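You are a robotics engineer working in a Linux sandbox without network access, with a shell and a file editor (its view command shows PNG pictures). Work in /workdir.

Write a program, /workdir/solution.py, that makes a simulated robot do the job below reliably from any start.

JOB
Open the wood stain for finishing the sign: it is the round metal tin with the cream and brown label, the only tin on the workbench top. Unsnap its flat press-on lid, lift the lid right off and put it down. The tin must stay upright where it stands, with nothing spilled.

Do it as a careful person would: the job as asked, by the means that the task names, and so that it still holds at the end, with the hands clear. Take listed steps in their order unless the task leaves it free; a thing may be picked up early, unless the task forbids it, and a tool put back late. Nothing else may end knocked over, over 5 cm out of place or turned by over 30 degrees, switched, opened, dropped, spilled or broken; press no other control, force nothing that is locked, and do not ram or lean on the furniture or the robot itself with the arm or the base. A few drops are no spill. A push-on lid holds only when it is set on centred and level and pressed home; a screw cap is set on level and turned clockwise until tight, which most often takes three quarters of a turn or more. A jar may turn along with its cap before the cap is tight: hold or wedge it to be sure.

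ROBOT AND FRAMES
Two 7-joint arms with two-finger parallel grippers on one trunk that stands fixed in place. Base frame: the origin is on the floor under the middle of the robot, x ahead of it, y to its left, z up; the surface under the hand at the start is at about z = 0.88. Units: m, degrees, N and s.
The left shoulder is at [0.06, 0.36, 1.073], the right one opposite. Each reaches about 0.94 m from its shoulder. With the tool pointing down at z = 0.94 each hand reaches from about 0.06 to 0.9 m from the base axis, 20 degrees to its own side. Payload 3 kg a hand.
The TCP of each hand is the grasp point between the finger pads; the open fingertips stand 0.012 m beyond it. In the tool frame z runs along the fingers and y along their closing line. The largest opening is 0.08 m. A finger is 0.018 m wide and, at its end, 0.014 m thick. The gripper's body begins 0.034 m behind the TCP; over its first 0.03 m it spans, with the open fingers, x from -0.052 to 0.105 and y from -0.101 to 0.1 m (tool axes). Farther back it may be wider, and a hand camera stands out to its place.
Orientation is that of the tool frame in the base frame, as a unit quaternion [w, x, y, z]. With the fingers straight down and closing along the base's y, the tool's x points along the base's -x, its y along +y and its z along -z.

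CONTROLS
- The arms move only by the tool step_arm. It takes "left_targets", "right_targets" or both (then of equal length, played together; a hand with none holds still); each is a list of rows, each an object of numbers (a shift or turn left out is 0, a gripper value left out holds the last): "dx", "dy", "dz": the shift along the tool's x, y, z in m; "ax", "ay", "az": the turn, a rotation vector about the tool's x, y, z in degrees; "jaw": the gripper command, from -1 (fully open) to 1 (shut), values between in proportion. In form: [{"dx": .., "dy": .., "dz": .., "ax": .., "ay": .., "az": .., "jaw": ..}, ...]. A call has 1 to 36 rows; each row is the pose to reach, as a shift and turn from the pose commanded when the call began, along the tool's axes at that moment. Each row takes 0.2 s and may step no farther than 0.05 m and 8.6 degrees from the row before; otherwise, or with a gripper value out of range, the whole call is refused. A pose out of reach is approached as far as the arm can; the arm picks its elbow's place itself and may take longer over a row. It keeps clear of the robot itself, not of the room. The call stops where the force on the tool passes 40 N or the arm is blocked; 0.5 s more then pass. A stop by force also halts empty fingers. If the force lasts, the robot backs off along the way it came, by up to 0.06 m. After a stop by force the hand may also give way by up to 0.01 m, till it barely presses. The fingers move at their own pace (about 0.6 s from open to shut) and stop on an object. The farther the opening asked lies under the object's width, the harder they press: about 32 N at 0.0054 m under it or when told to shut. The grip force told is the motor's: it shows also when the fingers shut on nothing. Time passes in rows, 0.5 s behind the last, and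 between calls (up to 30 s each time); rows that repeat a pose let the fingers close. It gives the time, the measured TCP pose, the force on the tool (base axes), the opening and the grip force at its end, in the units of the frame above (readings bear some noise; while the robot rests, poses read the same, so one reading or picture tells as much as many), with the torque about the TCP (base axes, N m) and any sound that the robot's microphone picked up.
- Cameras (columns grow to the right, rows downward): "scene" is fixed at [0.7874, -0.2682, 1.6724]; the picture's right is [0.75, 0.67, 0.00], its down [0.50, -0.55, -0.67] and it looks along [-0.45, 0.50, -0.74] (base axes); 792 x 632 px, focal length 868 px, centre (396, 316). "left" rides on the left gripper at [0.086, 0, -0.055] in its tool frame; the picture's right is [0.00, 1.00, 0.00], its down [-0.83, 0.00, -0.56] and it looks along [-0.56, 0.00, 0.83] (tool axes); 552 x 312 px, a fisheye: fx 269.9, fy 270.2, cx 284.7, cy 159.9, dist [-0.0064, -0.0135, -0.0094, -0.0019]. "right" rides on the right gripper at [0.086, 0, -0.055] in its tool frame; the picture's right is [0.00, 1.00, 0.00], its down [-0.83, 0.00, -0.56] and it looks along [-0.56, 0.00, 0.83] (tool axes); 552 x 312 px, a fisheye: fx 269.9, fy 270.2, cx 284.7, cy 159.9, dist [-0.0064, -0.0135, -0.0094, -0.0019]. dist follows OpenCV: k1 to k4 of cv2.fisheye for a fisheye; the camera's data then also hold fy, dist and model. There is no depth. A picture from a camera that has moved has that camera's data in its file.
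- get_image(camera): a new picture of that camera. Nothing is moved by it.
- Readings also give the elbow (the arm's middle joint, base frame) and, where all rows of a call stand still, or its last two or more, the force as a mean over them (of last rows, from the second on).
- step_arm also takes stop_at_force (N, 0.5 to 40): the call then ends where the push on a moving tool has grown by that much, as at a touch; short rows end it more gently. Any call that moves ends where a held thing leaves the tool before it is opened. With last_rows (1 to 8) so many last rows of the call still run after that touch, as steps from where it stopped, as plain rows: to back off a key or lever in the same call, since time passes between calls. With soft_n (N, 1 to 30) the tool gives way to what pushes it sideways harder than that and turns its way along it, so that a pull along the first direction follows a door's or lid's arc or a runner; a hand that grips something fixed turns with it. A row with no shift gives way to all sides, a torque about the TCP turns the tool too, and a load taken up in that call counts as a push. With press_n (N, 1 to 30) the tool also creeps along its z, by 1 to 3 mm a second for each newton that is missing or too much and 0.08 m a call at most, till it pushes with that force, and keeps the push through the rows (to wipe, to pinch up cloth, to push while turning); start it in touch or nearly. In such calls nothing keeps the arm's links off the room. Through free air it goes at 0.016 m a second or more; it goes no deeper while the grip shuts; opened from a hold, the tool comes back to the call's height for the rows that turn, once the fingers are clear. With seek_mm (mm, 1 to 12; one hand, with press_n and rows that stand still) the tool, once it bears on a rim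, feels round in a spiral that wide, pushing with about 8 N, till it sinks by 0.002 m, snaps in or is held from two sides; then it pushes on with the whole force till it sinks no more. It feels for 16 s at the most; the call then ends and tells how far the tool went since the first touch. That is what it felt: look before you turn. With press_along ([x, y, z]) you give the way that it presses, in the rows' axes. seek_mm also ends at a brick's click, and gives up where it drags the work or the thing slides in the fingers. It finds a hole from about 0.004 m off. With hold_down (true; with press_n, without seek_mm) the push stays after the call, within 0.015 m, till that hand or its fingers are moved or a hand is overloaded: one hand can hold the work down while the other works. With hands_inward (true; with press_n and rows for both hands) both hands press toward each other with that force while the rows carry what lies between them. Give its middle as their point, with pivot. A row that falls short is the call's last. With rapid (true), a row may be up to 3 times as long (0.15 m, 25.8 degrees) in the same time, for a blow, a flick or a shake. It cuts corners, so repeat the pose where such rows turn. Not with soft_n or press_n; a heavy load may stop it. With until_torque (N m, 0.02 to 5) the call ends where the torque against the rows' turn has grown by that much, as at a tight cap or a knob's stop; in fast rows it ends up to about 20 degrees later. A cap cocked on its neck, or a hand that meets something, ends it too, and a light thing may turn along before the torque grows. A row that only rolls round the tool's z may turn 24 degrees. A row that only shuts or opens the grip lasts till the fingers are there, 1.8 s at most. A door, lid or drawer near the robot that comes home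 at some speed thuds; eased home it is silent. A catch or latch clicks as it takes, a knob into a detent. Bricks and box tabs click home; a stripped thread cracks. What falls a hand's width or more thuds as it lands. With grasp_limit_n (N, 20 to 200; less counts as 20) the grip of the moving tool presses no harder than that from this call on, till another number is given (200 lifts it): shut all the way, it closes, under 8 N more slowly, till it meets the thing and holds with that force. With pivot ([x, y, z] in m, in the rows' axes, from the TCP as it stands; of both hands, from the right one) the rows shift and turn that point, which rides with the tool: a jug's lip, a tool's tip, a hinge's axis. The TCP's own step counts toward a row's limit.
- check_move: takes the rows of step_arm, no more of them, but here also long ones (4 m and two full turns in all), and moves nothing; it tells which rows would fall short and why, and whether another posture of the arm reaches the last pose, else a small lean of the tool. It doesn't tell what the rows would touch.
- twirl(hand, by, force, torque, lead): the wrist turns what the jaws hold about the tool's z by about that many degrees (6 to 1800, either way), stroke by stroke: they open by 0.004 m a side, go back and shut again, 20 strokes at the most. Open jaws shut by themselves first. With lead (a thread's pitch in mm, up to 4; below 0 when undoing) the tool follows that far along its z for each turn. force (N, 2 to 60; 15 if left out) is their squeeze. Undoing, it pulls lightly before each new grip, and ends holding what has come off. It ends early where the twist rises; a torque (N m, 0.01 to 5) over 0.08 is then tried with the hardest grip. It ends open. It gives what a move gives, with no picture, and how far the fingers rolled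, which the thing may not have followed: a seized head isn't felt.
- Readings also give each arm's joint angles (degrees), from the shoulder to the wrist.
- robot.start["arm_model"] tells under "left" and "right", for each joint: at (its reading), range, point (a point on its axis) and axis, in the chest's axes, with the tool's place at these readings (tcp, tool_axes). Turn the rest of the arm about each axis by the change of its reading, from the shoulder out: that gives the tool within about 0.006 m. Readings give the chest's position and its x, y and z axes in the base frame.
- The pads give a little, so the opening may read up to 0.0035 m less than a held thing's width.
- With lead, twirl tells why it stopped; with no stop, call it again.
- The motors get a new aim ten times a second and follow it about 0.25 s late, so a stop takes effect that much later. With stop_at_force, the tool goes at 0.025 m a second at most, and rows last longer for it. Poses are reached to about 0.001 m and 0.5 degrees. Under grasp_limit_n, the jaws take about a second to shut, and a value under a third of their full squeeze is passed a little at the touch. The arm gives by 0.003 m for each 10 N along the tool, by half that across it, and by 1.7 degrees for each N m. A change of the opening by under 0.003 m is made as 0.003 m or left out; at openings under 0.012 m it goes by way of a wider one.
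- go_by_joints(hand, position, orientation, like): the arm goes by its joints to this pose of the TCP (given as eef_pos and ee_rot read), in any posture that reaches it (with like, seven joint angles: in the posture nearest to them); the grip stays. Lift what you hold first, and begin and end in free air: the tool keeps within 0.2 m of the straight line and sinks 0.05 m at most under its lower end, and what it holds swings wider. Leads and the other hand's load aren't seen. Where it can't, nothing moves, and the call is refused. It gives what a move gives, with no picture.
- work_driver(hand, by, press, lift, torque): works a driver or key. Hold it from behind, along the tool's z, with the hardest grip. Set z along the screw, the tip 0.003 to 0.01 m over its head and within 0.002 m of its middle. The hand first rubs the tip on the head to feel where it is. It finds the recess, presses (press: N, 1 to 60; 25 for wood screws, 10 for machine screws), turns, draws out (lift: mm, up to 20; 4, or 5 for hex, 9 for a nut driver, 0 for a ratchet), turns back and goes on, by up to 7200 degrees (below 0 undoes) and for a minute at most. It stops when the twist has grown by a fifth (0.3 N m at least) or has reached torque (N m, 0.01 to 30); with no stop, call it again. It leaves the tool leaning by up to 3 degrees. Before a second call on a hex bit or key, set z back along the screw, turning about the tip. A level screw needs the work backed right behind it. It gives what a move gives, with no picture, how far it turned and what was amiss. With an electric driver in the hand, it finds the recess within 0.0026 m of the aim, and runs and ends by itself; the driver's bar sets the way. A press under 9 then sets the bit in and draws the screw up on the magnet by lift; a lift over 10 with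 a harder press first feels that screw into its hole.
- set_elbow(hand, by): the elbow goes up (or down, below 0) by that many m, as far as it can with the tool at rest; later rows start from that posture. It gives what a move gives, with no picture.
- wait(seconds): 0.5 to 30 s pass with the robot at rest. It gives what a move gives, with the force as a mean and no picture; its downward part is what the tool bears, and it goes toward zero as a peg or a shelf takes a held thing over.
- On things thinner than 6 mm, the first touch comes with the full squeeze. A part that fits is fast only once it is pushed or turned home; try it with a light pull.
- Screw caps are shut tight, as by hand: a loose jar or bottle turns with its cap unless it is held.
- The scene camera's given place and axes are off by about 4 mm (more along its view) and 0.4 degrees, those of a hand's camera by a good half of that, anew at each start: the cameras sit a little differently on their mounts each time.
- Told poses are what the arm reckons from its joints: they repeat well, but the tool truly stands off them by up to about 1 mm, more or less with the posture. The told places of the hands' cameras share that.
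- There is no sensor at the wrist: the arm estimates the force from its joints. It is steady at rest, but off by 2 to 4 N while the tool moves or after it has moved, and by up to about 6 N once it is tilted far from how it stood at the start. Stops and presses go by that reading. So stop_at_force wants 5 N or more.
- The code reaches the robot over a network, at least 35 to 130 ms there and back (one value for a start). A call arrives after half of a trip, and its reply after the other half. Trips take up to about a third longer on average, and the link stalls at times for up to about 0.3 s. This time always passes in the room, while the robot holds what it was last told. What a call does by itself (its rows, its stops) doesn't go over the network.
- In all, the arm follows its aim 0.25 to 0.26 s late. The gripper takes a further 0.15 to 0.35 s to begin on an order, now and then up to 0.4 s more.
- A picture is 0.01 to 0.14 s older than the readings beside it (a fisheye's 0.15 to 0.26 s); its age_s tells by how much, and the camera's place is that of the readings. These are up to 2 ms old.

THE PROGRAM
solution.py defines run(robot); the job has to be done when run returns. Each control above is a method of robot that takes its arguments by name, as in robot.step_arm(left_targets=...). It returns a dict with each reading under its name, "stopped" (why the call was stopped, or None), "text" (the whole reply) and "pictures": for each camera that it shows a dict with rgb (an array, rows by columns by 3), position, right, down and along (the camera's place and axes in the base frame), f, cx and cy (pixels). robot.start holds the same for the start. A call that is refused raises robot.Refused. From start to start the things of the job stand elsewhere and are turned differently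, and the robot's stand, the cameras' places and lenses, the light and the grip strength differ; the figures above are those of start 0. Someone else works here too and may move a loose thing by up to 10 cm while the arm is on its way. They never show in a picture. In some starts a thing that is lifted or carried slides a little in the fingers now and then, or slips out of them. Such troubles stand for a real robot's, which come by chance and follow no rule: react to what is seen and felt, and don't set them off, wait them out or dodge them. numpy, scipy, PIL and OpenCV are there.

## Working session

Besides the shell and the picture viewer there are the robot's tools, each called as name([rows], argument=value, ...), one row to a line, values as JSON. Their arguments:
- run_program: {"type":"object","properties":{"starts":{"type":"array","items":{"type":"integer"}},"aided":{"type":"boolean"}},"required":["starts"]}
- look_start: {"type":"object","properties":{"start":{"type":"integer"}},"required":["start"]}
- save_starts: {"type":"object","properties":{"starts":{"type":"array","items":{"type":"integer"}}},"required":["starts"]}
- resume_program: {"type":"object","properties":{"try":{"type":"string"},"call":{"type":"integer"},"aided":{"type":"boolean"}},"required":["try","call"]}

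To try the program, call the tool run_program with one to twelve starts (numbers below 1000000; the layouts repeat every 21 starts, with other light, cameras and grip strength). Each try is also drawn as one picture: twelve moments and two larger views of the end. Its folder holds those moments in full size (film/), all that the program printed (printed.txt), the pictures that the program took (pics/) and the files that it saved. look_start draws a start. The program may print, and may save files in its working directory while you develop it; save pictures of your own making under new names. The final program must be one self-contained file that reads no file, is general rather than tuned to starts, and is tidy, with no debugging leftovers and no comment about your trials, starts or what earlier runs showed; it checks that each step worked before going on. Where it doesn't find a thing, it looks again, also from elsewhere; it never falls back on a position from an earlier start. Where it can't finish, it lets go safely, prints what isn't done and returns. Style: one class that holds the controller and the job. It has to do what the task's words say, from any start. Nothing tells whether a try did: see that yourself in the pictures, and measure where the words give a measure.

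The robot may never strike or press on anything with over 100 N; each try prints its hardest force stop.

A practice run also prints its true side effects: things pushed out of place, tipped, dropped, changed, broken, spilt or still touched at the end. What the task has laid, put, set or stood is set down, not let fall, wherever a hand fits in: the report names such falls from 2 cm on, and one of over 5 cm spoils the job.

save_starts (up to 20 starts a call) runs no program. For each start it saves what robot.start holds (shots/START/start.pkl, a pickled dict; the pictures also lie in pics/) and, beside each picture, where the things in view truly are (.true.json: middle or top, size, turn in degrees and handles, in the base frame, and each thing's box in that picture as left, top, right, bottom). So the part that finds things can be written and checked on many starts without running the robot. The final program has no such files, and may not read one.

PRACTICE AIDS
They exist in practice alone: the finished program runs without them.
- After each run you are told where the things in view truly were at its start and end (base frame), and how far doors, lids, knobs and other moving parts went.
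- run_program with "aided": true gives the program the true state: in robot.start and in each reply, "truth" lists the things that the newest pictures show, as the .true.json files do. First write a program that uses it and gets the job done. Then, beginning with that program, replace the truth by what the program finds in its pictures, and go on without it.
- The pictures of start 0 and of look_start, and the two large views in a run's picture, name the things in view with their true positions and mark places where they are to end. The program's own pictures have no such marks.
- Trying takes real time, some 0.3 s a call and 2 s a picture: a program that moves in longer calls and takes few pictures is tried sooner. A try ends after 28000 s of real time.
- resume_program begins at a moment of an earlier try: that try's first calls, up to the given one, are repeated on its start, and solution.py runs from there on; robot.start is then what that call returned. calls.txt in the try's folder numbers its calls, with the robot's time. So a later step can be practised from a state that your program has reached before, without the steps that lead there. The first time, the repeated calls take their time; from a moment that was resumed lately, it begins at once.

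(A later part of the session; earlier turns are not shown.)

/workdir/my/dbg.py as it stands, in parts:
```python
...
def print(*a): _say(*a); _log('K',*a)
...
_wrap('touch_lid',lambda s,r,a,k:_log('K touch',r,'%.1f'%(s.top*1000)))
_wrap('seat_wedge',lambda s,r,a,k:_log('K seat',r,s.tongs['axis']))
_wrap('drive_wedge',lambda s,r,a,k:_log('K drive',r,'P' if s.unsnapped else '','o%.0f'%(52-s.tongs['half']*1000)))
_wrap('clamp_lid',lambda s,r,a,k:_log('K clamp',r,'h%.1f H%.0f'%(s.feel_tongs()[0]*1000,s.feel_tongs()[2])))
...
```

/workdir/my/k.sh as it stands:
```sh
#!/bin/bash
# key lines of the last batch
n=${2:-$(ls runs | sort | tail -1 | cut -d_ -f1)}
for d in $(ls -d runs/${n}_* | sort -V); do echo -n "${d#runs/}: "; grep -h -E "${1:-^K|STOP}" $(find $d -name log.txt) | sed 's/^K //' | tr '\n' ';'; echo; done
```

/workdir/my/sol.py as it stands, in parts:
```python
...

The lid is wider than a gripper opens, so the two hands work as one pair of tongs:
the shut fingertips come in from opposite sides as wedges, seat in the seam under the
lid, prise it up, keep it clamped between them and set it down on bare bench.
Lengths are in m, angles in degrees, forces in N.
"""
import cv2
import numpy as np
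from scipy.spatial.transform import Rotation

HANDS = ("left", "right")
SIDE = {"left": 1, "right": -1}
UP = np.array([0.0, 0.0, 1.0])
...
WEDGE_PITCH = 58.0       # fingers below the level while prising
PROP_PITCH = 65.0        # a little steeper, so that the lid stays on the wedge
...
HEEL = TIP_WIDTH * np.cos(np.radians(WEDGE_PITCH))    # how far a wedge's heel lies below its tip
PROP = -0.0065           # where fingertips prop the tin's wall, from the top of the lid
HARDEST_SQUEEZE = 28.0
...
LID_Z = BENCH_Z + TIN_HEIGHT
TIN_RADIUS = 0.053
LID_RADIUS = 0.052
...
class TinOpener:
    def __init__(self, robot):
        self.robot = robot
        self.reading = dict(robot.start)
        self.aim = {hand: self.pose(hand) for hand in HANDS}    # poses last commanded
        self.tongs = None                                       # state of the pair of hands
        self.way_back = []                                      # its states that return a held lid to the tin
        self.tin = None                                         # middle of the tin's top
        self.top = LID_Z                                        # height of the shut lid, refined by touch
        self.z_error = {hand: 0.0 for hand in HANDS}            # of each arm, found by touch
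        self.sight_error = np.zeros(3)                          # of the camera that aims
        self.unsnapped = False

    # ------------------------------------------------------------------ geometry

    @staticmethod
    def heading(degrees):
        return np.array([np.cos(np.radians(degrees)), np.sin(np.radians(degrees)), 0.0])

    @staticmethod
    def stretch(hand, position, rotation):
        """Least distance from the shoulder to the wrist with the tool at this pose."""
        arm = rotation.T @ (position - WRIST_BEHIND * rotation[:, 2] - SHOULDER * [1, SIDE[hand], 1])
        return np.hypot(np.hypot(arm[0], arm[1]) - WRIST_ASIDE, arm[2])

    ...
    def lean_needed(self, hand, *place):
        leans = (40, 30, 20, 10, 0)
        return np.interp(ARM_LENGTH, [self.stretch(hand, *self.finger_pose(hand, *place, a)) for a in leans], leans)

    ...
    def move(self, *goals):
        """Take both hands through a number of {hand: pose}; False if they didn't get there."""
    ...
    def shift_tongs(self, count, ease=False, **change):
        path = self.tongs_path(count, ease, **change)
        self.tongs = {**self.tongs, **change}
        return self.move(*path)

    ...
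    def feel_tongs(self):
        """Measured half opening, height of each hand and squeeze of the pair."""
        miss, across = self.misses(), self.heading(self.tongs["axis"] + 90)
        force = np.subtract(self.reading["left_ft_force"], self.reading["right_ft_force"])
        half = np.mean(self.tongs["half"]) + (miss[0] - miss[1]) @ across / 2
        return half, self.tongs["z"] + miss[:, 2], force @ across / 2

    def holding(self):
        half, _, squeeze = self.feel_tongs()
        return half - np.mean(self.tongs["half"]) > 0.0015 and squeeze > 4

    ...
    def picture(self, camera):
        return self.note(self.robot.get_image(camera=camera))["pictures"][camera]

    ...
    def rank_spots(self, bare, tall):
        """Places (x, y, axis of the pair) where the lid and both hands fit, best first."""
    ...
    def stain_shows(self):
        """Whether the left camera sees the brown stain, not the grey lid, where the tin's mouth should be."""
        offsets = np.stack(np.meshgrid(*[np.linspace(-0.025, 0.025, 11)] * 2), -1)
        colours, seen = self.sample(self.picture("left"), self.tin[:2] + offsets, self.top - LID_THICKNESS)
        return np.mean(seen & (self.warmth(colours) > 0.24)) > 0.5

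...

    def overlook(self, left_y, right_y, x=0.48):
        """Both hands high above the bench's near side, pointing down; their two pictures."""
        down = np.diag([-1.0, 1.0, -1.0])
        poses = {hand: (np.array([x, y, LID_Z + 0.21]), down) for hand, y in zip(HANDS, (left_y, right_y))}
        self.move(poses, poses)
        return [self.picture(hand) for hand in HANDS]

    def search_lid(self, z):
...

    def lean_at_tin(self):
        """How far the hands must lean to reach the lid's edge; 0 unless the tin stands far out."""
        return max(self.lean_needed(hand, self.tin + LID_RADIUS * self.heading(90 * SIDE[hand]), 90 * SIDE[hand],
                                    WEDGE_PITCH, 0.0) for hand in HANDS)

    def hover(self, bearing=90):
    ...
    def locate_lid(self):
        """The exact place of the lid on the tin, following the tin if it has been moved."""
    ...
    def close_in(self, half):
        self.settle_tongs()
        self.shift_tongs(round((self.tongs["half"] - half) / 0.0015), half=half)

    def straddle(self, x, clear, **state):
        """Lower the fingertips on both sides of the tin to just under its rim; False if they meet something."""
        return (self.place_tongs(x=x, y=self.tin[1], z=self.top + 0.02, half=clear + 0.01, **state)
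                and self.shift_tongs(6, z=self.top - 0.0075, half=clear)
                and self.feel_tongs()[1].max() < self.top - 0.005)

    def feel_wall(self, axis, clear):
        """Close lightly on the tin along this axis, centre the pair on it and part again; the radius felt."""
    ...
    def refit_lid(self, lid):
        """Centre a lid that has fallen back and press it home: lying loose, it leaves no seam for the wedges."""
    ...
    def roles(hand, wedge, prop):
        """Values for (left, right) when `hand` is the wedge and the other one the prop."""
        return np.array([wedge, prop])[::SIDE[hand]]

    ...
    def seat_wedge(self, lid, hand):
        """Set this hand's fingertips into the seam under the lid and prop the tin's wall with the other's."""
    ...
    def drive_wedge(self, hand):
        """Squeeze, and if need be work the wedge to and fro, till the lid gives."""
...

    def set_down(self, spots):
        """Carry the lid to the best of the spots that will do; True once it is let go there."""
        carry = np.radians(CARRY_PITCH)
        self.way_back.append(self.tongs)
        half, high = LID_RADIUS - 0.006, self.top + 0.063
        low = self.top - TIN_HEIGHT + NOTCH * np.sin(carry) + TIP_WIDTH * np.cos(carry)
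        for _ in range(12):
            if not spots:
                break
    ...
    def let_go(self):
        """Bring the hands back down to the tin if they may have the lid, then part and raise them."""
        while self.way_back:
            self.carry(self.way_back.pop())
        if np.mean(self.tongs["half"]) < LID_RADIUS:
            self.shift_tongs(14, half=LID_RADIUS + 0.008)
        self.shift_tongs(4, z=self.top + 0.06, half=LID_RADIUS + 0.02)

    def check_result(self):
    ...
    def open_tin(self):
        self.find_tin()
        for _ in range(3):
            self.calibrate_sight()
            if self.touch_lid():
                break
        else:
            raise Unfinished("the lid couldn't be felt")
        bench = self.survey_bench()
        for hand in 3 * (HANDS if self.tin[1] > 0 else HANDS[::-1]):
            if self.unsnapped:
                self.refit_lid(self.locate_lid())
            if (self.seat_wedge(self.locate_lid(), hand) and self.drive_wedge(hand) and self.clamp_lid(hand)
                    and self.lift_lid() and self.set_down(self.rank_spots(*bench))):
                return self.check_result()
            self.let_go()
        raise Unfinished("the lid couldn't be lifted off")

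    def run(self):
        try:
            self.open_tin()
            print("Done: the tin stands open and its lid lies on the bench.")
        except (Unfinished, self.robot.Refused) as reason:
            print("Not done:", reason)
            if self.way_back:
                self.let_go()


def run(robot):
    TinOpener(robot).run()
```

```bash
cd /workdir && python - <<'EOF'
s=open('my/sol.py').read()

def rep(a,b,n=1):
    global s
    assert s.count(a)==n,(a,s.count(a))
    s=s.replace(a,b)

rep('''The lid is wider than a gripper opens, so the two hands work as one pair of tongs:
the shut fingertips come in from opposite sides as wedges, seat in the seam under the
lid, prise it up, keep it clamped between them and set it down on bare bench.
Lengths are in m, angles in degrees, forces in N.
"""
import cv2
''','''The lid is wider than a gripper opens, so the two hands work as one pair of tongs:
the shut fingertips come in from opposite sides as wedges, seat in the seam under the
lid, prise it up, keep it clamped between them and set it down on bare bench.
Where the tin stands too far out for both hands to face it squarely, only one is a
wedge, and the other props the tin's wall against it.
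Lengths are in m, angles in degrees, forces in N.
"""
from contextlib import suppress

import cv2
''')

rep('''        self.way_back = []                                      # its states that return a held lid to the tin
''','''        self.way_back = []                                      # its states that return a held lid to the tin
        self.prop = None                                        # the hand that isn't a wedge, if any
''')

a=s.index('    @staticmethod\n    def roles(')
b=s.index('    def set_down(self')
s=s[:a]+'''    def roles(self, wedge, prop):
        """One value for each hand, by whether it works as a wedge or as the prop."""
        return np.array([prop if hand == self.prop else wedge for hand in HANDS])

    def set_wedges(self, count, height, **change):
        """Shift the pair so that the wedges stand so high over the shut lid, and a prop at its place."""
        return self.shift_tongs(count, z=self.top + self.roles(height, PROP_HEIGHT), **change)

    def wedge_axes(self):
        """Axes of the pair along which the wedges reach the lid's edge without leaning."""
        if self.prop is None:
            return [0.0, -np.copysign(11, self.tin[1])]
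        wedge, = set(HANDS) - {self.prop}
        axes = SIDE[wedge] * np.arange(3.0, 40.0, 3.0)
        return [next((axis for axis in axes if not self.lean_at_edge(wedge, axis)), axes[-1])]

    def seat_wedges(self, lid):
        """Bring the fingertips into the seam between lid and tin; True if they are felt to sit there."""
        clear = TIN_RADIUS + 0.007 + abs(lid[1] - self.tin[1])
        if not self.straddle(lid[0], clear, pitch=self.roles(WEDGE_PITCH, PROP_PITCH)):
            return False
        # The tin isn't quite round, and the fingers are steadiest where it is narrowest.
        radius, axis = min((self.feel_wall(axis, clear), axis) for axis in self.wedge_axes())
        if abs(radius - TIN_RADIUS) > 0.004:
            return False
        self.set_wedges(4, -0.003, axis=axis)
        self.close_in(LID_RADIUS - 0.0025)
        self.set_wedges(2, -0.005)
        self.set_wedges(2, -0.0047, half=LID_RADIUS - 0.005)
        return self.feel_tongs()[1].max() < self.top - 0.0028 or self.lid_gave()

    def lid_gave(self):
        return self.unsnapped or self.feel_tongs()[0] < LID_RADIUS - 0.003

    def drive_wedges(self):
        """Squeeze, and if need be work the wedges to and fro, till the lid gives."""
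        went, axis = True, self.tongs["axis"]
        for overlap in np.arange(0.006, 0.025, 0.002):
            if went and not self.lid_gave() and self.feel_tongs()[2] < HARDEST_SQUEEZE:
                went = self.set_wedges(1, -0.004, half=LID_RADIUS - overlap)
        for twist in (5, -5, 5, 0):
            if went and not self.lid_gave():
                went = self.shift_tongs(4, axis=axis + twist)
        return self.lid_gave()

    def clamp_lid(self):
        """Follow through, so that the lid rides up the fingers and lodges; True if it is felt between them."""
        if self.prop is None:
            self.set_wedges(3, -0.002, half=LID_RADIUS - 0.014)
        else:
            self.set_wedges(8, 0.003, half=LID_RADIUS - self.roles(0.019, 0.007))
        return self.holding()

    def lift_lid(self):
        """True if the lid comes up between the hands and leaves the tin open."""
        below = {**self.tongs, "z": np.max(self.tongs["z"]) + 0.001}
        x = self.tongs["x"] - 0.007 * self.lean_at_tin()    # stretched arms draw back, to stay within reach
        self.shift_tongs(10, ease=True, x=x, z=self.top + 0.05)
        held, uncovered = self.holding(), self.stain_shows()
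        self.way_back = [below] if held or uncovered else []
        return held and uncovered

'''+s[b:]

rep('''PROP = -0.0065           # where fingertips prop the tin's wall, from the top of the lid''','''PROP_HEIGHT = -0.0065    # where fingertips prop the tin's wall, from the top of the lid''')

rep('''    def lean_at_tin(self):
        """How far the hands must lean to reach the lid's edge; 0 unless the tin stands far out."""
        return max(self.lean_needed(hand, self.tin + LID_RADIUS * self.heading(90 * SIDE[hand]), 90 * SIDE[hand],
                                    WEDGE_PITCH, 0.0) for hand in HANDS)
''','''    def lean_at_edge(self, hand, axis):
        """How far a wedge must lean to reach the lid's edge, with the pair turned by `axis`."""
        bearing = axis + 90 * SIDE[hand]
        return self.lean_needed(hand, self.tin + LID_RADIUS * self.heading(bearing), bearing, WEDGE_PITCH, 0.0)

    def lean_at_tin(self):
        """The lean that two wedges would need; 0 unless the tin stands far out."""
        return max(self.lean_at_edge(hand, 0.0) for hand in HANDS)
''')

rep('''    def overlook(self, left_y, right_y, x=0.48):
        """Both hands high above the bench's near side, pointing down; their two pictures."""
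        down = np.diag([-1.0, 1.0, -1.0])
        poses = {hand: (np.array([x, y, LID_Z + 0.21]), down) for hand, y in zip(HANDS, (left_y, right_y))}
        self.move(poses, poses)
        return [self.picture(hand) for hand in HANDS]
''','''    def raise_hands(self, left_y=0.2, right_y=-0.2, x=0.48):
        """Both hands high above the bench's near side, pointing down."""
        down = np.diag([-1.0, 1.0, -1.0])
        poses = {hand: (np.array([x, y, LID_Z + 0.21]), down) for hand, y in zip(HANDS, (left_y, right_y))}
        self.move(poses, poses)

    def overlook(self, *view):
        self.raise_hands(*view)
        return [self.picture(hand) for hand in HANDS]
''')

rep('''        for hand in 3 * (HANDS if self.tin[1] > 0 else HANDS[::-1]):
            if self.unsnapped:
                self.refit_lid(self.locate_lid())
            if (self.seat_wedge(self.locate_lid(), hand) and self.drive_wedge(hand) and self.clamp_lid(hand)
                    and self.lift_lid() and self.set_down(self.rank_spots(*bench))):
                return self.check_result()
''','''        for prop in 3 * (HANDS if self.tin[1] < 0 else HANDS[::-1]):
            if self.unsnapped:
                self.refit_lid(self.locate_lid())
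            lid = self.locate_lid()
            self.prop = prop if self.lean_at_tin() else None
            if (self.seat_wedges(lid) and self.drive_wedges() and self.clamp_lid() and self.lift_lid()
                    and self.set_down(self.rank_spots(*bench))):
                return self.check_result()
''')

rep('''            print("Not done:", reason)
            if self.way_back:
                self.let_go()
''','''            print("Not done:", reason)
        with suppress(self.robot.Refused):
            if self.way_back:
                self.let_go()
            self.raise_hands()
''')
open('my/sol.py','w').write(s)

d=open('my/dbg.py').read()
d=d.replace("'seat_wedge'","'seat_wedges'").replace("'drive_wedge'","'drive_wedges'").replace("o%.0f'%(52-s.tongs['half']*1000)","o%.0f'%(52-np.mean(s.tongs['half'])*1000)")
open('my/dbg.py','w').write(d)
EOF
awk 'length>120{print FILENAME": "FNR}' my/sol.py; cat my/sol.py my/dbg.py > solution.py; python -c "import solution"; sed -n '/def let_go/,$p' my/sol.py
```

```text
    def let_go(self):
        """Bring the hands back down to the tin if they may have the lid, then part and raise them."""
        while self.way_back:
            self.carry(self.way_back.pop())
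        if np.mean(self.tongs["half"]) < LID_RADIUS:
            self.shift_tongs(14, half=LID_RADIUS + 0.008)
        self.shift_tongs(4, z=self.top + 0.06, half=LID_RADIUS + 0.02)

    def check_result(self):
        z = self.top - TIN_HEIGHT + LID_THICKNESS
        lid_lies = (any(self.find_lid(self.picture(hand), z) is not None for hand in HANDS)
                    or self.search_lid(z) is not None)
        self.hover()
        if not lid_lies:
            raise Unfinished("the lid isn't seen lying on the bench")
        if not self.stain_shows():
            raise Unfinished("the open tin isn't seen in its place")

    def open_tin(self):
        self.find_tin()
        for _ in range(3):
            self.calibrate_sight()
            if self.touch_lid():
                break
        else:
            raise Unfinished("the lid couldn't be felt")
        bench = self.survey_bench()
        for prop in 3 * (HANDS if self.tin[1] < 0 else HANDS[::-1]):
            if self.unsnapped:
                self.refit_lid(self.locate_lid())
            lid = self.locate_lid()
            self.prop = prop if self.lean_at_tin() else None
            if (self.seat_wedges(lid) and self.drive_wedges() and self.clamp_lid() and self.lift_lid()
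                    and self.set_down(self.rank_spots(*bench))):
                return self.check_result()
            self.let_go()
        raise Unfinished("the lid couldn't be lifted off")

    def run(self):
        try:
            self.open_tin()
            print("Done: the tin stands open and its lid lies on the bench.")
        except (Unfinished, self.robot.Refused) as reason:
            print("Not done:", reason)
        with suppress(self.robot.Refused):
            if self.way_back:
                self.let_go()
            self.raise_hands()


def run(robot):
    TinOpener(robot).run()
```

run_program(starts=[314,315,316,317,318,319,320,321,322,323,269,290])

```text
start 314: the program ran to its end; ended at 88 s after 55 calls; force stops 0; side effects: none; picture: runs/053_start314/film.png
truly, at the start (base frame, m): wood stain tin middle [0.578, 0.02, 0.938], turned 0.0 degrees; pencil middle [0.57, -0.2, 0.884], turned -78.0 degrees; paint brush middle [0.648, -0.14, 0.888], turned -95.0 degrees; lid middle [0.578, 0.02, 0.999], turned 0.0 degrees; stirring rod middle [0.728, -0.14, 0.883], turned -85.0 degrees; index card middle [0.63, -0.44, 0.881], turned -86.0 degrees; double-sided sign middle [0.611, 0.222, 0.886], turned -88.0 degrees; rubber stamp middle [0.77, -0.44, 0.919], turned -90.0 degrees; paper cup middle [0.878, -0.2, 0.936], turned 0.0 degrees; vice jaw middle [0.485, 0.62, 0.95], slid to -0.0 (shut 0.0, open 0.08)
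truly, at the end (base frame, m): wood stain tin middle [0.578, 0.021, 0.938], turned 0.0 degrees; pencil middle [0.57, -0.2, 0.884], turned -78.0 degrees; double-sided sign middle [0.611, 0.222, 0.886], turned -88.0 degrees; paint brush middle [0.648, -0.14, 0.888], turned -95.0 degrees; lid middle [0.529, -0.368, 0.882], turned 41.0 degrees; stirring rod middle [0.728, -0.14, 0.883], turned -85.0 degrees; index card middle [0.63, -0.44, 0.881], turned -86.0 degrees
truly, parts that move: vice jaw slides from 0 (shut) to 80 (open) mm: -0 at the start, -0 to -0 on the way, -0 at the end; vice screw bar turns from 0 (shut) to 200 (open) degrees: -0 at the start, -0 to -0 on the way, -0 at the end; left workbench drawer slides from 0 (shut) to 385 (open) mm: 0 at the start, 0 to 0 on the way, 0 at the end; right workbench drawer slides from 0 (shut) to 385 (open) mm: 0 at the start, 0 to 0 on the way, 0 at the end
Done: the tin stands open and its lid lies on the bench.

start 315: the program ran to its end; ended at 83 s after 52 calls; force stops 0; side effects: none; picture: runs/053_start315/film.png
truly, at the start (base frame, m): wood stain tin middle [0.541, 0.048, 0.938], turned -9.0 degrees; lid middle [0.541, 0.048, 0.999], turned -9.0 degrees; pencil middle [0.57, -0.15, 0.884], turned -78.0 degrees; double-sided sign middle [0.683, 0.401, 0.886], turned -88.0 degrees; index card middle [0.63, -0.39, 0.881], turned -86.0 degrees; rubber stamp middle [0.77, -0.39, 0.919], turned -90.0 degrees; paint brush middle [0.72, 0.039, 0.888], turned -95.0 degrees; funnel middle [0.98, -0.32, 0.942], turned 0.0 degrees; stirring rod middle [0.8, 0.039, 0.883], turned -85.0 degrees; left workbench drawer middle [0.667, 0.379, 0.759], slid to 0.0 (shut 0.0, open 0.385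)
truly, at the end (base frame, m): wood stain tin middle [0.542, 0.048, 0.938], turned -11.0 degrees; pencil middle [0.57, -0.15, 0.884], turned -78.0 degrees; lid middle [0.545, -0.287, 0.882], turned -11.0 degrees; index card middle [0.63, -0.39, 0.881], turned -86.0 degrees; double-sided sign middle [0.683, 0.401, 0.886], turned -88.0 degrees; paint brush middle [0.72, 0.039, 0.888], turned -95.0 degrees
truly, parts that move: left workbench drawer slides from 0 (shut) to 385 (open) mm: 0 at the start, 0 to 0 on the way, 0 at the end; vice jaw slides from 0 (shut) to 80 (open) mm: -0 at the start, -0 to -0 on the way, -0 at the end; vice screw bar turns from 0 (shut) to 200 (open) degrees: -0 at the start, -0 to -0 on the way, -0 at the end; right workbench drawer slides from 0 (shut) to 385 (open) mm: 0 at the start, 0 to 0 on the way, 0 at the end
Done: the tin stands open and its lid lies on the bench.

start 316: the program ran to its end; ended at 84 s after 51 calls; force stops 0; side effects: none; picture: runs/053_start316/film.png
truly, at the start (base frame, m): wood stain tin middle [0.527, -0.036, 0.938], turned 175.0 degrees; pencil middle [0.57, -0.2, 0.884], turned -78.0 degrees; index card middle [0.63, -0.44, 0.881], turned -86.0 degrees; lid middle [0.527, -0.036, 0.999], turned 175.0 degrees; rubber stamp middle [0.77, -0.44, 0.919], turned -90.0 degrees; double-sided sign middle [0.683, 0.315, 0.886], turned -88.0 degrees; paint brush middle [0.72, -0.047, 0.888], turned -95.0 degrees; right workbench drawer middle [0.667, -0.329, 0.759], slid to 0.0 (shut 0.0, open 0.385); steel parts dish middle [0.66, -0.64, 0.901], turned 0.0 degrees; stirring rod middle [0.8, -0.047, 0.883], turned -85.0 degrees
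truly, at the end (base frame, m): wood stain tin middle [0.527, -0.036, 0.938], turned 169.0 degrees; pencil middle [0.57, -0.2, 0.884], turned -78.0 degrees; lid middle [0.544, -0.343, 0.882], turned 169.0 degrees; double-sided sign middle [0.683, 0.315, 0.886], turned -88.0 degrees; paint brush middle [0.72, -0.047, 0.888], turned -95.0 degrees; index card middle [0.63, -0.44, 0.881], turned -86.0 degrees
truly, parts that move: right workbench drawer slides from 0 (shut) to 385 (open) mm: 0 at the start, 0 to 0 on the way, 0 at the end; vice jaw slides from 0 (shut) to 80 (open) mm: -0 at the start, -0 to -0 on the way, -0 at the end; vice screw bar turns from 0 (shut) to 200 (open) degrees: -0 at the start, -0 to -0 on the way, -0 at the end; kitchen scale tare button slides from 0 (shut) to 2 (open) mm: -0 at the start, -0 to -0 on the way, -0 at the end
Done: the tin stands open and its lid lies on the bench.

start 317: the program ran to its end; ended at 83 s after 52 calls; force stops 0; side effects: none; picture: runs/053_start317/film.png
truly, at the start (base frame, m): wood stain tin middle [0.527, 0.08, 0.938], turned 99.0 degrees; lid middle [0.527, 0.08, 0.999], turned 99.0 degrees; pencil middle [0.57, -0.2, 0.884], turned -78.0 degrees; paint brush middle [0.72, -0.085, 0.888], turned -95.0 degrees; double-sided sign middle [0.683, 0.277, 0.886], turned -88.0 degrees; stirring rod middle [0.8, -0.085, 0.883], turned -85.0 degrees; vice jaw middle [0.485, 0.62, 0.95], slid to -0.0 (shut 0.0, open 0.08); index card middle [0.63, -0.44, 0.881], turned -86.0 degrees; rubber stamp middle [0.77, -0.44, 0.919], turned -90.0 degrees; paper cup middle [0.95, -0.145, 0.936], turned 0.0 degrees; vice screw bar middle [0.41, 0.62, 0.926], turned to -0.0 degrees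 (shut 0.0, open 200.0); left workbench drawer middle [0.667, 0.329, 0.759], slid to 0.0 (shut 0.0, open 0.385)
truly, at the end (base frame, m): wood stain tin middle [0.526, 0.078, 0.938], turned 101.0 degrees; pencil middle [0.57, -0.2, 0.884], turned -78.0 degrees; lid middle [0.542, -0.342, 0.882], turned 101.0 degrees; double-sided sign middle [0.683, 0.277, 0.886], turned -88.0 degrees; paint brush middle [0.72, -0.085, 0.888], turned -95.0 degrees; index card middle [0.63, -0.44, 0.881], turned -86.0 degrees
truly, parts that move: vice jaw slides from 0 (shut) to 80 (open) mm: -0 at the start, -0 to -0 on the way, -0 at the end; vice screw bar turns from 0 (shut) to 200 (open) degrees: -0 at the start, -0 to -0 on the way, -0 at the end; left workbench drawer slides from 0 (shut) to 385 (open) mm: 0 at the start, 0 to 0 on the way, 0 at the end; right workbench drawer slides from 0 (shut) to 385 (open) mm: 0 at the start, 0 to 0 on the way, 0 at the end
Done: the tin stands open and its lid lies on the bench.

start 318: the program ran to its end; ended at 88 s after 54 calls; force stops 0; side effects: none; picture: runs/053_start318/film.png
truly, at the start (base frame, m): wood stain tin middle [0.65, -0.057, 0.938], turned 0.0 degrees; lid middle [0.65, -0.057, 0.999], turned 0.0 degrees; pencil middle [0.57, -0.25, 0.884], turned -78.0 degrees; paint brush middle [0.72, -0.217, 0.888], turned -95.0 degrees; stirring rod middle [0.8, -0.217, 0.883], turned -85.0 degrees; index card middle [0.63, -0.49, 0.881], turned -86.0 degrees; double-sided sign middle [0.683, 0.145, 0.886], turned -88.0 degrees; rubber stamp middle [0.77, -0.49, 0.919], turned -90.0 degrees
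truly, at the end (base frame, m): wood stain tin middle [0.65, -0.058, 0.938], turned 0.0 degrees; pencil middle [0.57, -0.25, 0.884], turned -78.0 degrees; lid middle [0.604, 0.333, 0.882], turned -71.0 degrees; double-sided sign middle [0.683, 0.145, 0.886], turned -88.0 degrees; paint brush middle [0.72, -0.217, 0.888], turned -95.0 degrees
truly, parts that move: vice jaw slides from 0 (shut) to 80 (open) mm: -0 at the start, -0 to -0 on the way, -0 at the end; vice screw bar turns from 0 (shut) to 200 (open) degrees: -0 at the start, -0 to -0 on the way, -0 at the end; right workbench drawer slides from 0 (shut) to 385 (open) mm: 0 at the start, 0 to 0 on the way, 0 at the end; left workbench drawer slides from 0 (shut) to 385 (open) mm: 0 at the start, 0 to 0 on the way, 0 at the end
Done: the tin stands open and its lid lies on the bench.

start 319: the program ran to its end; ended at 87 s after 53 calls; force stops 0; side effects: none; picture: runs/053_start319/film.png
truly, at the start (base frame, m): wood stain tin middle [0.599, -0.029, 0.938], turned -36.0 degrees; pencil middle [0.57, -0.2, 0.884], turned -78.0 degrees; lid middle [0.599, -0.029, 0.999], turned -36.0 degrees; double-sided sign middle [0.761, 0.222, 0.886], turned -88.0 degrees; index card middle [0.63, -0.44, 0.881], turned -86.0 degrees; vice jaw middle [0.485, 0.62, 0.95], slid to -0.0 (shut 0.0, open 0.08); left workbench drawer middle [0.667, 0.329, 0.759], slid to 0.0 (shut 0.0, open 0.385)
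truly, at the end (base frame, m): wood stain tin middle [0.6, -0.03, 0.938], turned -34.0 degrees; pencil middle [0.57, -0.2, 0.884], turned -78.0 degrees; lid middle [0.574, 0.264, 0.882], turned -35.0 degrees; double-sided sign middle [0.761, 0.222, 0.886], turned -88.0 degrees; index card middle [0.63, -0.44, 0.881], turned -86.0 degrees
truly, parts that move: vice jaw slides from 0 (shut) to 80 (open) mm: -0 at the start, -0 to -0 on the way, -0 at the end; left workbench drawer slides from 0 (shut) to 385 (open) mm: 0 at the start, 0 to 0 on the way, 0 at the end; right workbench drawer slides from 0 (shut) to 385 (open) mm: 0 at the start, 0 to 0 on the way, 0 at the end; vice screw bar turns from 0 (shut) to 200 (open) degrees: -0 at the start, -0 to -0 on the way, -0 at the end
Done: the tin stands open and its lid lies on the bench.

start 320: the program ran to its end; ended at 86 s after 52 calls; force stops 0; side effects: none; picture: runs/053_start320/film.png
truly, at the start (base frame, m): wood stain tin middle [0.626, 0.063, 0.938], turned 75.0 degrees; lid middle [0.626, 0.063, 0.999], turned 75.0 degrees; pencil middle [0.57, -0.15, 0.884], turned -78.0 degrees; paint brush middle [0.775, -0.09, 0.888], turned -95.0 degrees; rubber stamp middle [0.77, -0.39, 0.919], turned -90.0 degrees; index card middle [0.63, -0.39, 0.881], turned -86.0 degrees; double-sided sign middle [0.738, 0.272, 0.886], turned -88.0 degrees; stirring rod middle [0.855, -0.09, 0.883], turned -85.0 degrees; funnel middle [0.98, -0.32, 0.942], turned 0.0 degrees
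truly, at the end (base frame, m): wood stain tin middle [0.625, 0.064, 0.938], turned 78.0 degrees; pencil middle [0.57, -0.15, 0.884], turned -78.0 degrees; lid middle [0.551, 0.315, 0.882], turned 64.0 degrees; index card middle [0.63, -0.39, 0.881], turned -86.0 degrees; double-sided sign middle [0.738, 0.272, 0.886], turned -88.0 degrees; paint brush middle [0.775, -0.09, 0.888], turned -95.0 degrees
truly, parts that move: vice jaw slides from 0 (shut) to 80 (open) mm: -0 at the start, -0 to -0 on the way, -0 at the end; vice screw bar turns from 0 (shut) to 200 (open) degrees: -0 at the start, -0 to -0 on the way, -0 at the end; left workbench drawer slides from 0 (shut) to 385 (open) mm: 0 at the start, 0 to 0 on the way, 0 at the end; right workbench drawer slides from 0 (shut) to 385 (open) mm: 0 at the start, 0 to 0 on the way, 0 at the end
Done: the tin stands open and its lid lies on the bench.

start 321: the program ran to its end; ended at 86 s after 52 calls; force stops 0; side effects: none; picture: runs/053_start321/film.png
truly, at the start (base frame, m): wood stain tin middle [0.554, 0.023, 0.938], turned -38.0 degrees; lid middle [0.554, 0.023, 0.999], turned -38.0 degrees; pencil middle [0.57, -0.2, 0.884], turned -78.0 degrees; double-sided sign middle [0.683, 0.289, 0.886], turned -88.0 degrees; vice jaw middle [0.485, 0.62, 0.95], slid to -0.0 (shut 0.0, open 0.08); paint brush middle [0.72, -0.073, 0.888], turned -95.0 degrees; index card middle [0.63, -0.44, 0.881], turned -86.0 degrees; left workbench drawer middle [0.667, 0.329, 0.759], slid to 0.0 (shut 0.0, open 0.385); vice screw bar middle [0.41, 0.62, 0.926], turned to -0.0 degrees (shut 0.0, open 200.0)
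truly, at the end (base frame, m): wood stain tin middle [0.554, 0.024, 0.938], turned -44.0 degrees; pencil middle [0.57, -0.2, 0.884], turned -78.0 degrees; lid middle [0.543, -0.333, 0.882], turned -33.0 degrees; double-sided sign middle [0.683, 0.289, 0.886], turned -88.0 degrees; paint brush middle [0.72, -0.073, 0.888], turned -95.0 degrees; index card middle [0.63, -0.44, 0.881], turned -86.0 degrees
truly, parts that move: vice jaw slides from 0 (shut) to 80 (open) mm: -0 at the start, -0 to -0 on the way, -0 at the end; left workbench drawer slides from 0 (shut) to 385 (open) mm: 0 at the start, 0 to 0 on the way, 0 at the end; vice screw bar turns from 0 (shut) to 200 (open) degrees: -0 at the start, -0 to -0 on the way, -0 at the end; right workbench drawer slides from 0 (shut) to 385 (open) mm: 0 at the start, 0 to 0 on the way, 0 at the end; kitchen scale tare button slides from 0 (shut) to 2 (open) mm: -0 at the start, -0 to -0 on the way, -0 at the end
Done: the tin stands open and its lid lies on the bench.

start 322: the program ran to its end; ended at 86 s after 52 calls; force stops 1, the hardest at 68 N; side effects: none; picture: runs/053_start322/film.png
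truly, at the start (base frame, m): wood stain tin middle [0.65, -0.083, 0.938], turned 0.0 degrees; lid middle [0.65, -0.083, 0.999], turned 0.0 degrees; pencil middle [0.57, -0.25, 0.884], turned -78.0 degrees; paint brush middle [0.72, -0.243, 0.888], turned -95.0 degrees; double-sided sign middle [0.683, 0.119, 0.886], turned -88.0 degrees; index card middle [0.63, -0.49, 0.881], turned -86.0 degrees; stirring rod middle [0.8, -0.243, 0.883], turned -85.0 degrees; rubber stamp middle [0.77, -0.49, 0.919], turned -90.0 degrees; glue bottle middle [0.98, 0.07, 0.967], turned -90.0 degrees; oil can middle [0.98, 0.28, 0.973], turned -80.0 degrees
truly, at the end (base frame, m): wood stain tin middle [0.65, -0.084, 0.938], turned -1.0 degrees; pencil middle [0.57, -0.25, 0.884], turned -78.0 degrees; lid middle [0.558, 0.317, 0.882], turned 4.0 degrees; double-sided sign middle [0.683, 0.119, 0.886], turned -88.0 degrees; paint brush middle [0.72, -0.243, 0.888], turned -95.0 degrees
truly, parts that move: vice jaw slides from 0 (shut) to 80 (open) mm: -0 at the start, -0 to -0 on the way, -0 at the end; vice screw bar turns from 0 (shut) to 200 (open) degrees: -0 at the start, -0 to -0 on the way, -0 at the end; right workbench drawer slides from 0 (shut) to 385 (open) mm: 0 at the start, 0 to 0 on the way, 0 at the end; left workbench drawer slides from 0 (shut) to 385 (open) mm: 0 at the start, 0 to 0 on the way, 0 at the end
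Done: the tin stands open and its lid lies on the bench.

start 323: the program ran to its end; ended at 85 s after 51 calls; force stops 0; side effects: none; picture: runs/053_start323/film.png
truly, at the start (base frame, m): wood stain tin middle [0.6, 0.007, 0.938], turned 8.0 degrees; lid middle [0.6, 0.007, 0.999], turned 8.0 degrees; double-sided sign middle [0.683, 0.301, 0.886], turned -88.0 degrees; pencil middle [0.57, -0.2, 0.884], turned -78.0 degrees; paint brush middle [0.72, -0.061, 0.888], turned -95.0 degrees; vice jaw middle [0.485, 0.62, 0.95], slid to -0.0 (shut 0.0, open 0.08); index card middle [0.63, -0.44, 0.881], turned -86.0 degrees; vice screw bar middle [0.41, 0.62, 0.926], turned to -0.0 degrees (shut 0.0, open 200.0); stirring rod middle [0.8, -0.061, 0.883], turned -85.0 degrees
truly, at the end (base frame, m): wood stain tin middle [0.602, 0.007, 0.938], turned 11.0 degrees; pencil middle [0.57, -0.2, 0.884], turned -78.0 degrees; lid middle [0.547, -0.337, 0.882], turned 11.0 degrees; double-sided sign middle [0.683, 0.301, 0.886], turned -88.0 degrees; paint brush middle [0.72, -0.061, 0.888], turned -95.0 degrees; index card middle [0.63, -0.44, 0.881], turned -86.0 degrees
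truly, parts that move: vice jaw slides from 0 (shut) to 80 (open) mm: -0 at the start, -0 to -0 on the way, -0 at the end; vice screw bar turns from 0 (shut) to 200 (open) degrees: -0 at the start, -0 to -0 on the way, -0 at the end; left workbench drawer slides from 0 (shut) to 385 (open) mm: 0 at the start, 0 to 0 on the way, 0 at the end; right workbench drawer slides from 0 (shut) to 385 (open) mm: 0 at the start, 0 to 0 on the way, 0 at the end
Done: the tin stands open and its lid lies on the bench.

start 269: the program ran to its end; ended at 93 s after 53 calls; force stops 0; side effects: none; picture: runs/053_start269/film.png
truly, at the start (base frame, m): wood stain tin middle [0.866, 0.011, 0.938], turned -45.0 degrees; index card middle [0.559, -0.332, 0.881], turned -131.0 degrees; pencil middle [0.686, -0.12, 0.884], turned -123.0 degrees; rubber stamp middle [0.658, -0.431, 0.919], turned -135.0 degrees; paint brush middle [0.803, -0.152, 0.888], turned -140.0 degrees; steel parts dish middle [0.438, -0.495, 0.901], turned -45.0 degrees; right workbench drawer middle [0.663, -0.28, 0.759], slid to 0.0 (shut 0.0, open 0.385); stirring rod middle [0.859, -0.209, 0.883], turned -130.0 degrees; lid middle [0.866, 0.011, 0.999], turned -45.0 degrees
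truly, at the end (base frame, m): wood stain tin middle [0.866, 0.01, 0.938], turned -47.0 degrees; lid middle [0.512, -0.247, 0.882], turned -101.0 degrees; index card middle [0.559, -0.332, 0.881], turned -131.0 degrees; pencil middle [0.686, -0.12, 0.884], turned -123.0 degrees; rubber stamp middle [0.658, -0.431, 0.919], turned -135.0 degrees; steel parts dish middle [0.438, -0.495, 0.901], turned -45.0 degrees
truly, parts that move: right workbench drawer slides from 0 (shut) to 385 (open) mm: 0 at the start, 0 to 0 on the way, 0 at the end; kitchen scale tare button slides from 0 (shut) to 2 (open) mm: -0 at the start, -0 to -0 on the way, -0 at the end
Done: the tin stands open and its lid lies on the bench.

start 290: the program ran to its end; ended at 82 s after 51 calls; force stops 0; side effects: none; picture: runs/053_start290/film.png
truly, at the start (base frame, m): wood stain tin middle [0.866, 0.011, 0.938], turned -45.0 degrees; index card middle [0.559, -0.332, 0.881], turned -131.0 degrees; rubber stamp middle [0.658, -0.431, 0.919], turned -135.0 degrees; pencil middle [0.686, -0.12, 0.884], turned -123.0 degrees; paint brush middle [0.803, -0.152, 0.888], turned -140.0 degrees; stirring rod middle [0.859, -0.208, 0.883], turned -130.0 degrees; paper cup middle [0.923, -0.357, 0.936], turned -45.0 degrees; steel parts dish middle [0.439, -0.495, 0.901], turned -45.0 degrees; right workbench drawer middle [0.663, -0.28, 0.759], slid to 0.0 (shut 0.0, open 0.385); funnel middle [0.856, -0.53, 0.942], turned -45.0 degrees; lid middle [0.866, 0.011, 0.999], turned -45.0 degrees; kitchen scale tare button middle [0.565, -0.643, 0.899], slid to -0.0 (shut 0.0, open 0.002)
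truly, at the end (base frame, m): wood stain tin middle [0.865, 0.014, 0.938], turned -47.0 degrees; lid middle [0.57, -0.197, 0.882], turned -41.0 degrees; index card middle [0.56, -0.34, 0.881], turned -131.0 degrees; pencil middle [0.686, -0.12, 0.884], turned -123.0 degrees; rubber stamp middle [0.658, -0.431, 0.919], turned -135.0 degrees; steel parts dish middle [0.439, -0.495, 0.901], turned -45.0 degrees
truly, parts that move: right workbench drawer slides from 0 (shut) to 385 (open) mm: 0 at the start, 0 to 0 on the way, 0 at the end; kitchen scale tare button slides from 0 (shut) to 2 (open) mm: -0 at the start, -0 to -0 on the way, -0 at the end
Done: the tin stands open and its lid lies on the bench.
```

```bash
cd /workdir && bash my/k.sh; echo; cat runs/053_start322/log.txt | sed -n 1,200p
```

```text
053_start269: cal  lean10;touch True 1002.2;loc  ;seat True 12.0;drive True P o10;clamp True h45.3 H12;lift True ;down True [ 515. -245.] -45;Done: the tin stands open and its lid lies on the bench.;
053_start290: cal  lean10;touch True 1002.0;loc  ;seat True 12.0;drive True P o12;clamp True h43.5 H8;lift True ;down True [ 570. -200.] 15;Done: the tin stands open and its lid lies on the bench.;
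053_start314: touch True 1001.8;loc  ;seat True -11.0;drive True P o10;clamp True h42.8 H11;lift True ;down True [ 530. -370.] 30;Done: the tin stands open and its lid lies on the bench.;
053_start315: touch True 1001.4;loc  ;seat True 0.0;drive True P o10;clamp True h42.7 H13;lift True ;down True [ 545. -285.] 0;Done: the tin stands open and its lid lies on the bench.;
053_start316: touch True 1001.3;loc  ;seat True 0.0;drive True P o8;clamp True h45.3 H20;lift True ;down True [ 545. -340.] 0;Done: the tin stands open and its lid lies on the bench.;
053_start317: touch True 1001.8;loc  ;seat True 0.0;drive True P o10;clamp True h42.6 H11;lift True ;down True [ 545. -340.] 0;Done: the tin stands open and its lid lies on the bench.;
053_start318: touch True 1001.3;loc  ;seat True 11.0;drive True P o12;clamp True h43.9 H13;lift True ;down True [605. 330.] -60;Done: the tin stands open and its lid lies on the bench.;
053_start319: touch True 1001.0;loc  ;seat True 0.0;drive True P o10;clamp True h44.1 H13;lift True ;down True [575. 265.] 0;Done: the tin stands open and its lid lies on the bench.;
053_start320: touch True 1001.7;loc  ;seat True 0.0;drive True P o10;clamp True h44.4 H12;lift True ;down True [555. 315.] -15;Done: the tin stands open and its lid lies on the bench.;
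053_start321: touch True 1001.4;loc  ;seat True -11.0;drive True P o10;clamp True h44.1 H16;lift True ;down True [ 545. -335.] 0;Done: the tin stands open and its lid lies on the bench.;
053_start322: touch True 1001.4;loc  ;seat True 11.0;drive True P o10;clamp True h44.7 H14;lift True ;STOP stopped in row 4 (left hand): the force on the tool passed its limit at 68 N (th;down True [560. 315.] 15;Done: the tin stands open and its lid lies on the bench.;
053_start323: touch True 1001.6;loc  ;seat True 0.0;drive True P o8;clamp True h43.8 H13;lift True ;down True [ 545. -335.] 0;Done: the tin stands open and its lid lies on the bench.;

cal  bias [-1.   3.2]
  cmd h31.0 z13.0 a0 | h30.7 z[13.1 12.5] H-0 
  cmd h31.0 z13.0 a0 | h31.6 z[13.  13.7] H-0 
  cmd h31.0 z7.0 a0 | h31.7 z[9.2 9.6] H0 
  cmd h50.0 z50.0 a0 | h50.3 z[50.4 50.2] H1 
K touch True 1001.4
K loc  
  cmd h60.0 z-7.5 a0 | h59.8 z[-7.6 -6.9] H0 
  cmd h60.0 z-7.5 a0 | h59.8 z[-7.5 -6.8] H0 
  cmd h60.0 z-7.5 a0 | h59.9 z[-7.4 -7.7] H0 
  cmd h49.5 z-7.5 a0 | h53.9 z[-7.5 -7.3] H8 
  cmd h60.0 z-7.5 a0 | h60.2 z[-8.  -8.1] H0 
W r0=53.9
  cmd h60.0 z-7.5 a11 | h60.6 z[-7.4 -8.2] H1 
  cmd h60.0 z-7.5 a11 | h59.9 z[-7.4 -7.4] H1 
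  cmd h49.5 z-7.5 a11 | h52.9 z[-8.7 -7.3] H8 
  cmd h60.0 z-7.5 a11 | h59.9 z[-7.5 -7.2] H0 
W r11=52.9
  cmd h60.0 z[-3. -3.] a11 | h59.8 z[-3.8 -2.6] H-0 
  cmd h60.0 z[-3. -3.] a11 | h59.7 z[-2.8 -2.8] H0 
  cmd h49.5 z[-3. -3.] a11 | h52.2 z[-3.  -2.7] H7 
  cmd h49.5 z[-5. -5.] a11 | h51.9 z[-3.9 -4. ] H6 
  cmd h47.0 z[-4.7 -4.7] a11 | h51.8 z[-3.6 -4. ] H11 
K seat True 11.0
  cmd h46.0 z[-4. -4.] a11 | h51.8 z[-3.7 -3.9] H13 
  cmd h44.0 z[-4. -4.] a11 | h51.7 z[-3.7 -3.9] H16 
   txt heard: pop
  cmd h42.0 z[-4. -4.] a11 | h46.5 z[-0.7 -0.4] H10 P
K drive True P o10
  cmd h38.0 z[-2. -2.] a11 | h44.7 z[0.5 0.7] H14 P
K clamp True h44.7 H14
  cmd h38.0 z50.0 a11 | h44.1 z[49.6 51.5] H15 P
K lift True 
  cmd h46.0 z63.0 a15 | h52.4 z[64.7 64. ] H17 P
  cmd h46.0 z-81.3 a15 | h52.2 z[-79.7 -81.5] H15 P
  cmd h46.0 z-91.3 a15 | h52.3 z[-89.9 -91.9] H15 P
  cmd h46.0 z-100.3 a15 | h52.3 z[ -98.6 -101.2] H16 P
  cmd h51.0 z-101.8 a15 | h52.5 z[ -99.9 -101.1] H4 P
  cmd h58.0 z-101.8 a15 | h57.7 z[-100.1 -101.1] H-0 P
  cmd h63.0 z-98.3 a15 | h63.0 z[-97.1 -98.8] H-0 P
STOP stopped in row 4 (left hand): the force on the tool passed its limit at 68 N (th
  cmd h63.0 z63.0 a15 | h62.1 z[-57.9 -58.1] H1 P
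K down True [560. 315.] 15
K Done: the tin stands open and its lid lies on the bench.
```

```bash
cd /workdir && tail -15 runs/053_start322/calls.txt | cut -c1-400; ls runs/053_start322 runs/053_start322/film runs/053_start322/pics; grep -n STOP runs/053_start322/log.txt
```

```text
38 54.2 s get_image
39 54.7 s check_move
40 62.7 s step_arm
41 62.8 s check_move
42 67.8 s step_arm
43 69.2 s step_arm
44 70.6 s step_arm
45 72.0 s step_arm
46 76.4 s step_arm
47 77.8 s step_arm
48 79.0 s step_arm
49 79.1 s get_image
50 82.6 s step_arm
51 82.7 s get_image
52 86.0 s step_arm
runs/053_start322:
calls.txt
film
film.png
log.txt
map.png
pics
printed.txt
solution.py

runs/053_start322/film:
00_0s.png
01_6s.png
02_17s.png
03_25s.png
04_30s.png
05_36s.png
06_47s.png
07_54s.png
08_63s.png
09_68s.png
10_83s.png
11_86s.png

runs/053_start322/pics:
000_left.json
000_left.png
000_right.json
000_right.png
000_scene.json
000_scene.png
002_left.json
002_left.png
005_left.json
005_left.png
013_left.json
013_left.png
015_right.json
015_right.png
017_left.json
017_left.png
018_right.json
018_right.png
021_left.json
021_left.png
047_left.json
047_left.png
061_left.json
061_left.png
064_left.json
064_left.png
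41:STOP stopped in row 4 (left hand): the force on the tool passed its limit at 68 N (th
```

View /workdir/runs/053_start322/film.png

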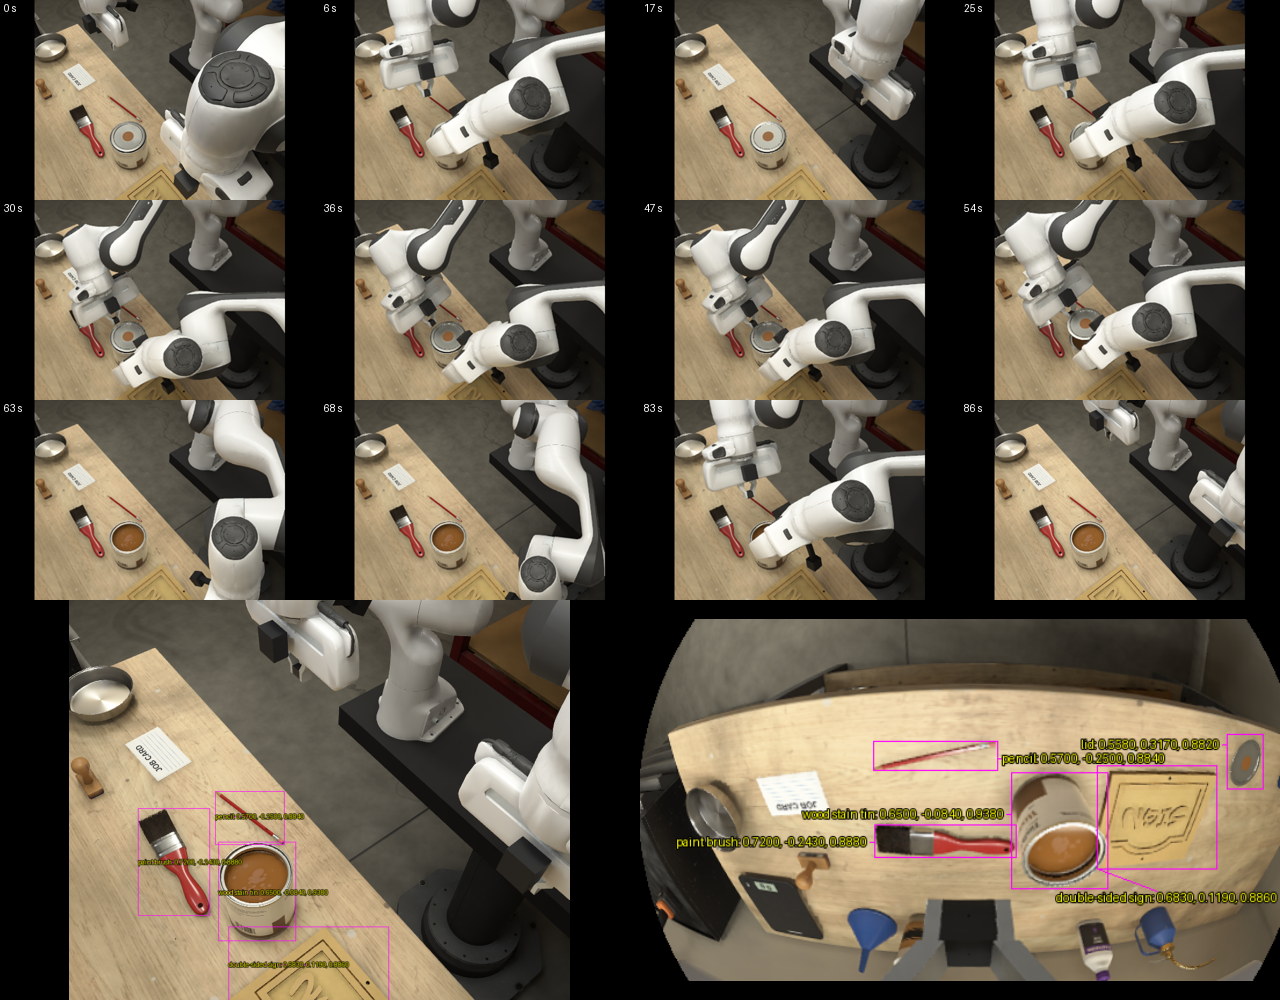

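```bash
cd /workdir && python - <<'EOF'
from PIL import Image
d='runs/053_start322/'
ims=[Image.open(d+'pics/061_left.png'),Image.open(d+'pics/013_left.png'),Image.open(d+'map.png')]
W=1104;H=312+ims[2].size[1]
o=Image.new('RGB',(W,H));o.paste(ims[0],(0,0));o.paste(ims[1],(552,0));o.paste(ims[2],(0,312));o.save('my/v.png')
EOF
cat runs/053_start322/pics/061_left.json; grep -rn -i "vice" shots/7/*.true.json shots/7/pics/*.true.json 2>/dev/null | head -3; ls shots/7; cat runs/053_start322/printed.txt
```

```text
{"position": [0.5163, 0.4754, 0.968], "right": [0.9658, 0.2593, -0.004], "down": [0.1719, -0.6286, 0.7585], "along": [0.1942, -0.7333, -0.6517], "f": 269.9, "cx": 284.7, "cy": 159.9, "fy": 270.2, "dist": [-0.0064, -0.0135, -0.0094, -0.0019], "model": "fisheye", "age_s": 0.248}pics
start.pkl
Done: the tin stands open and its lid lies on the bench.
```

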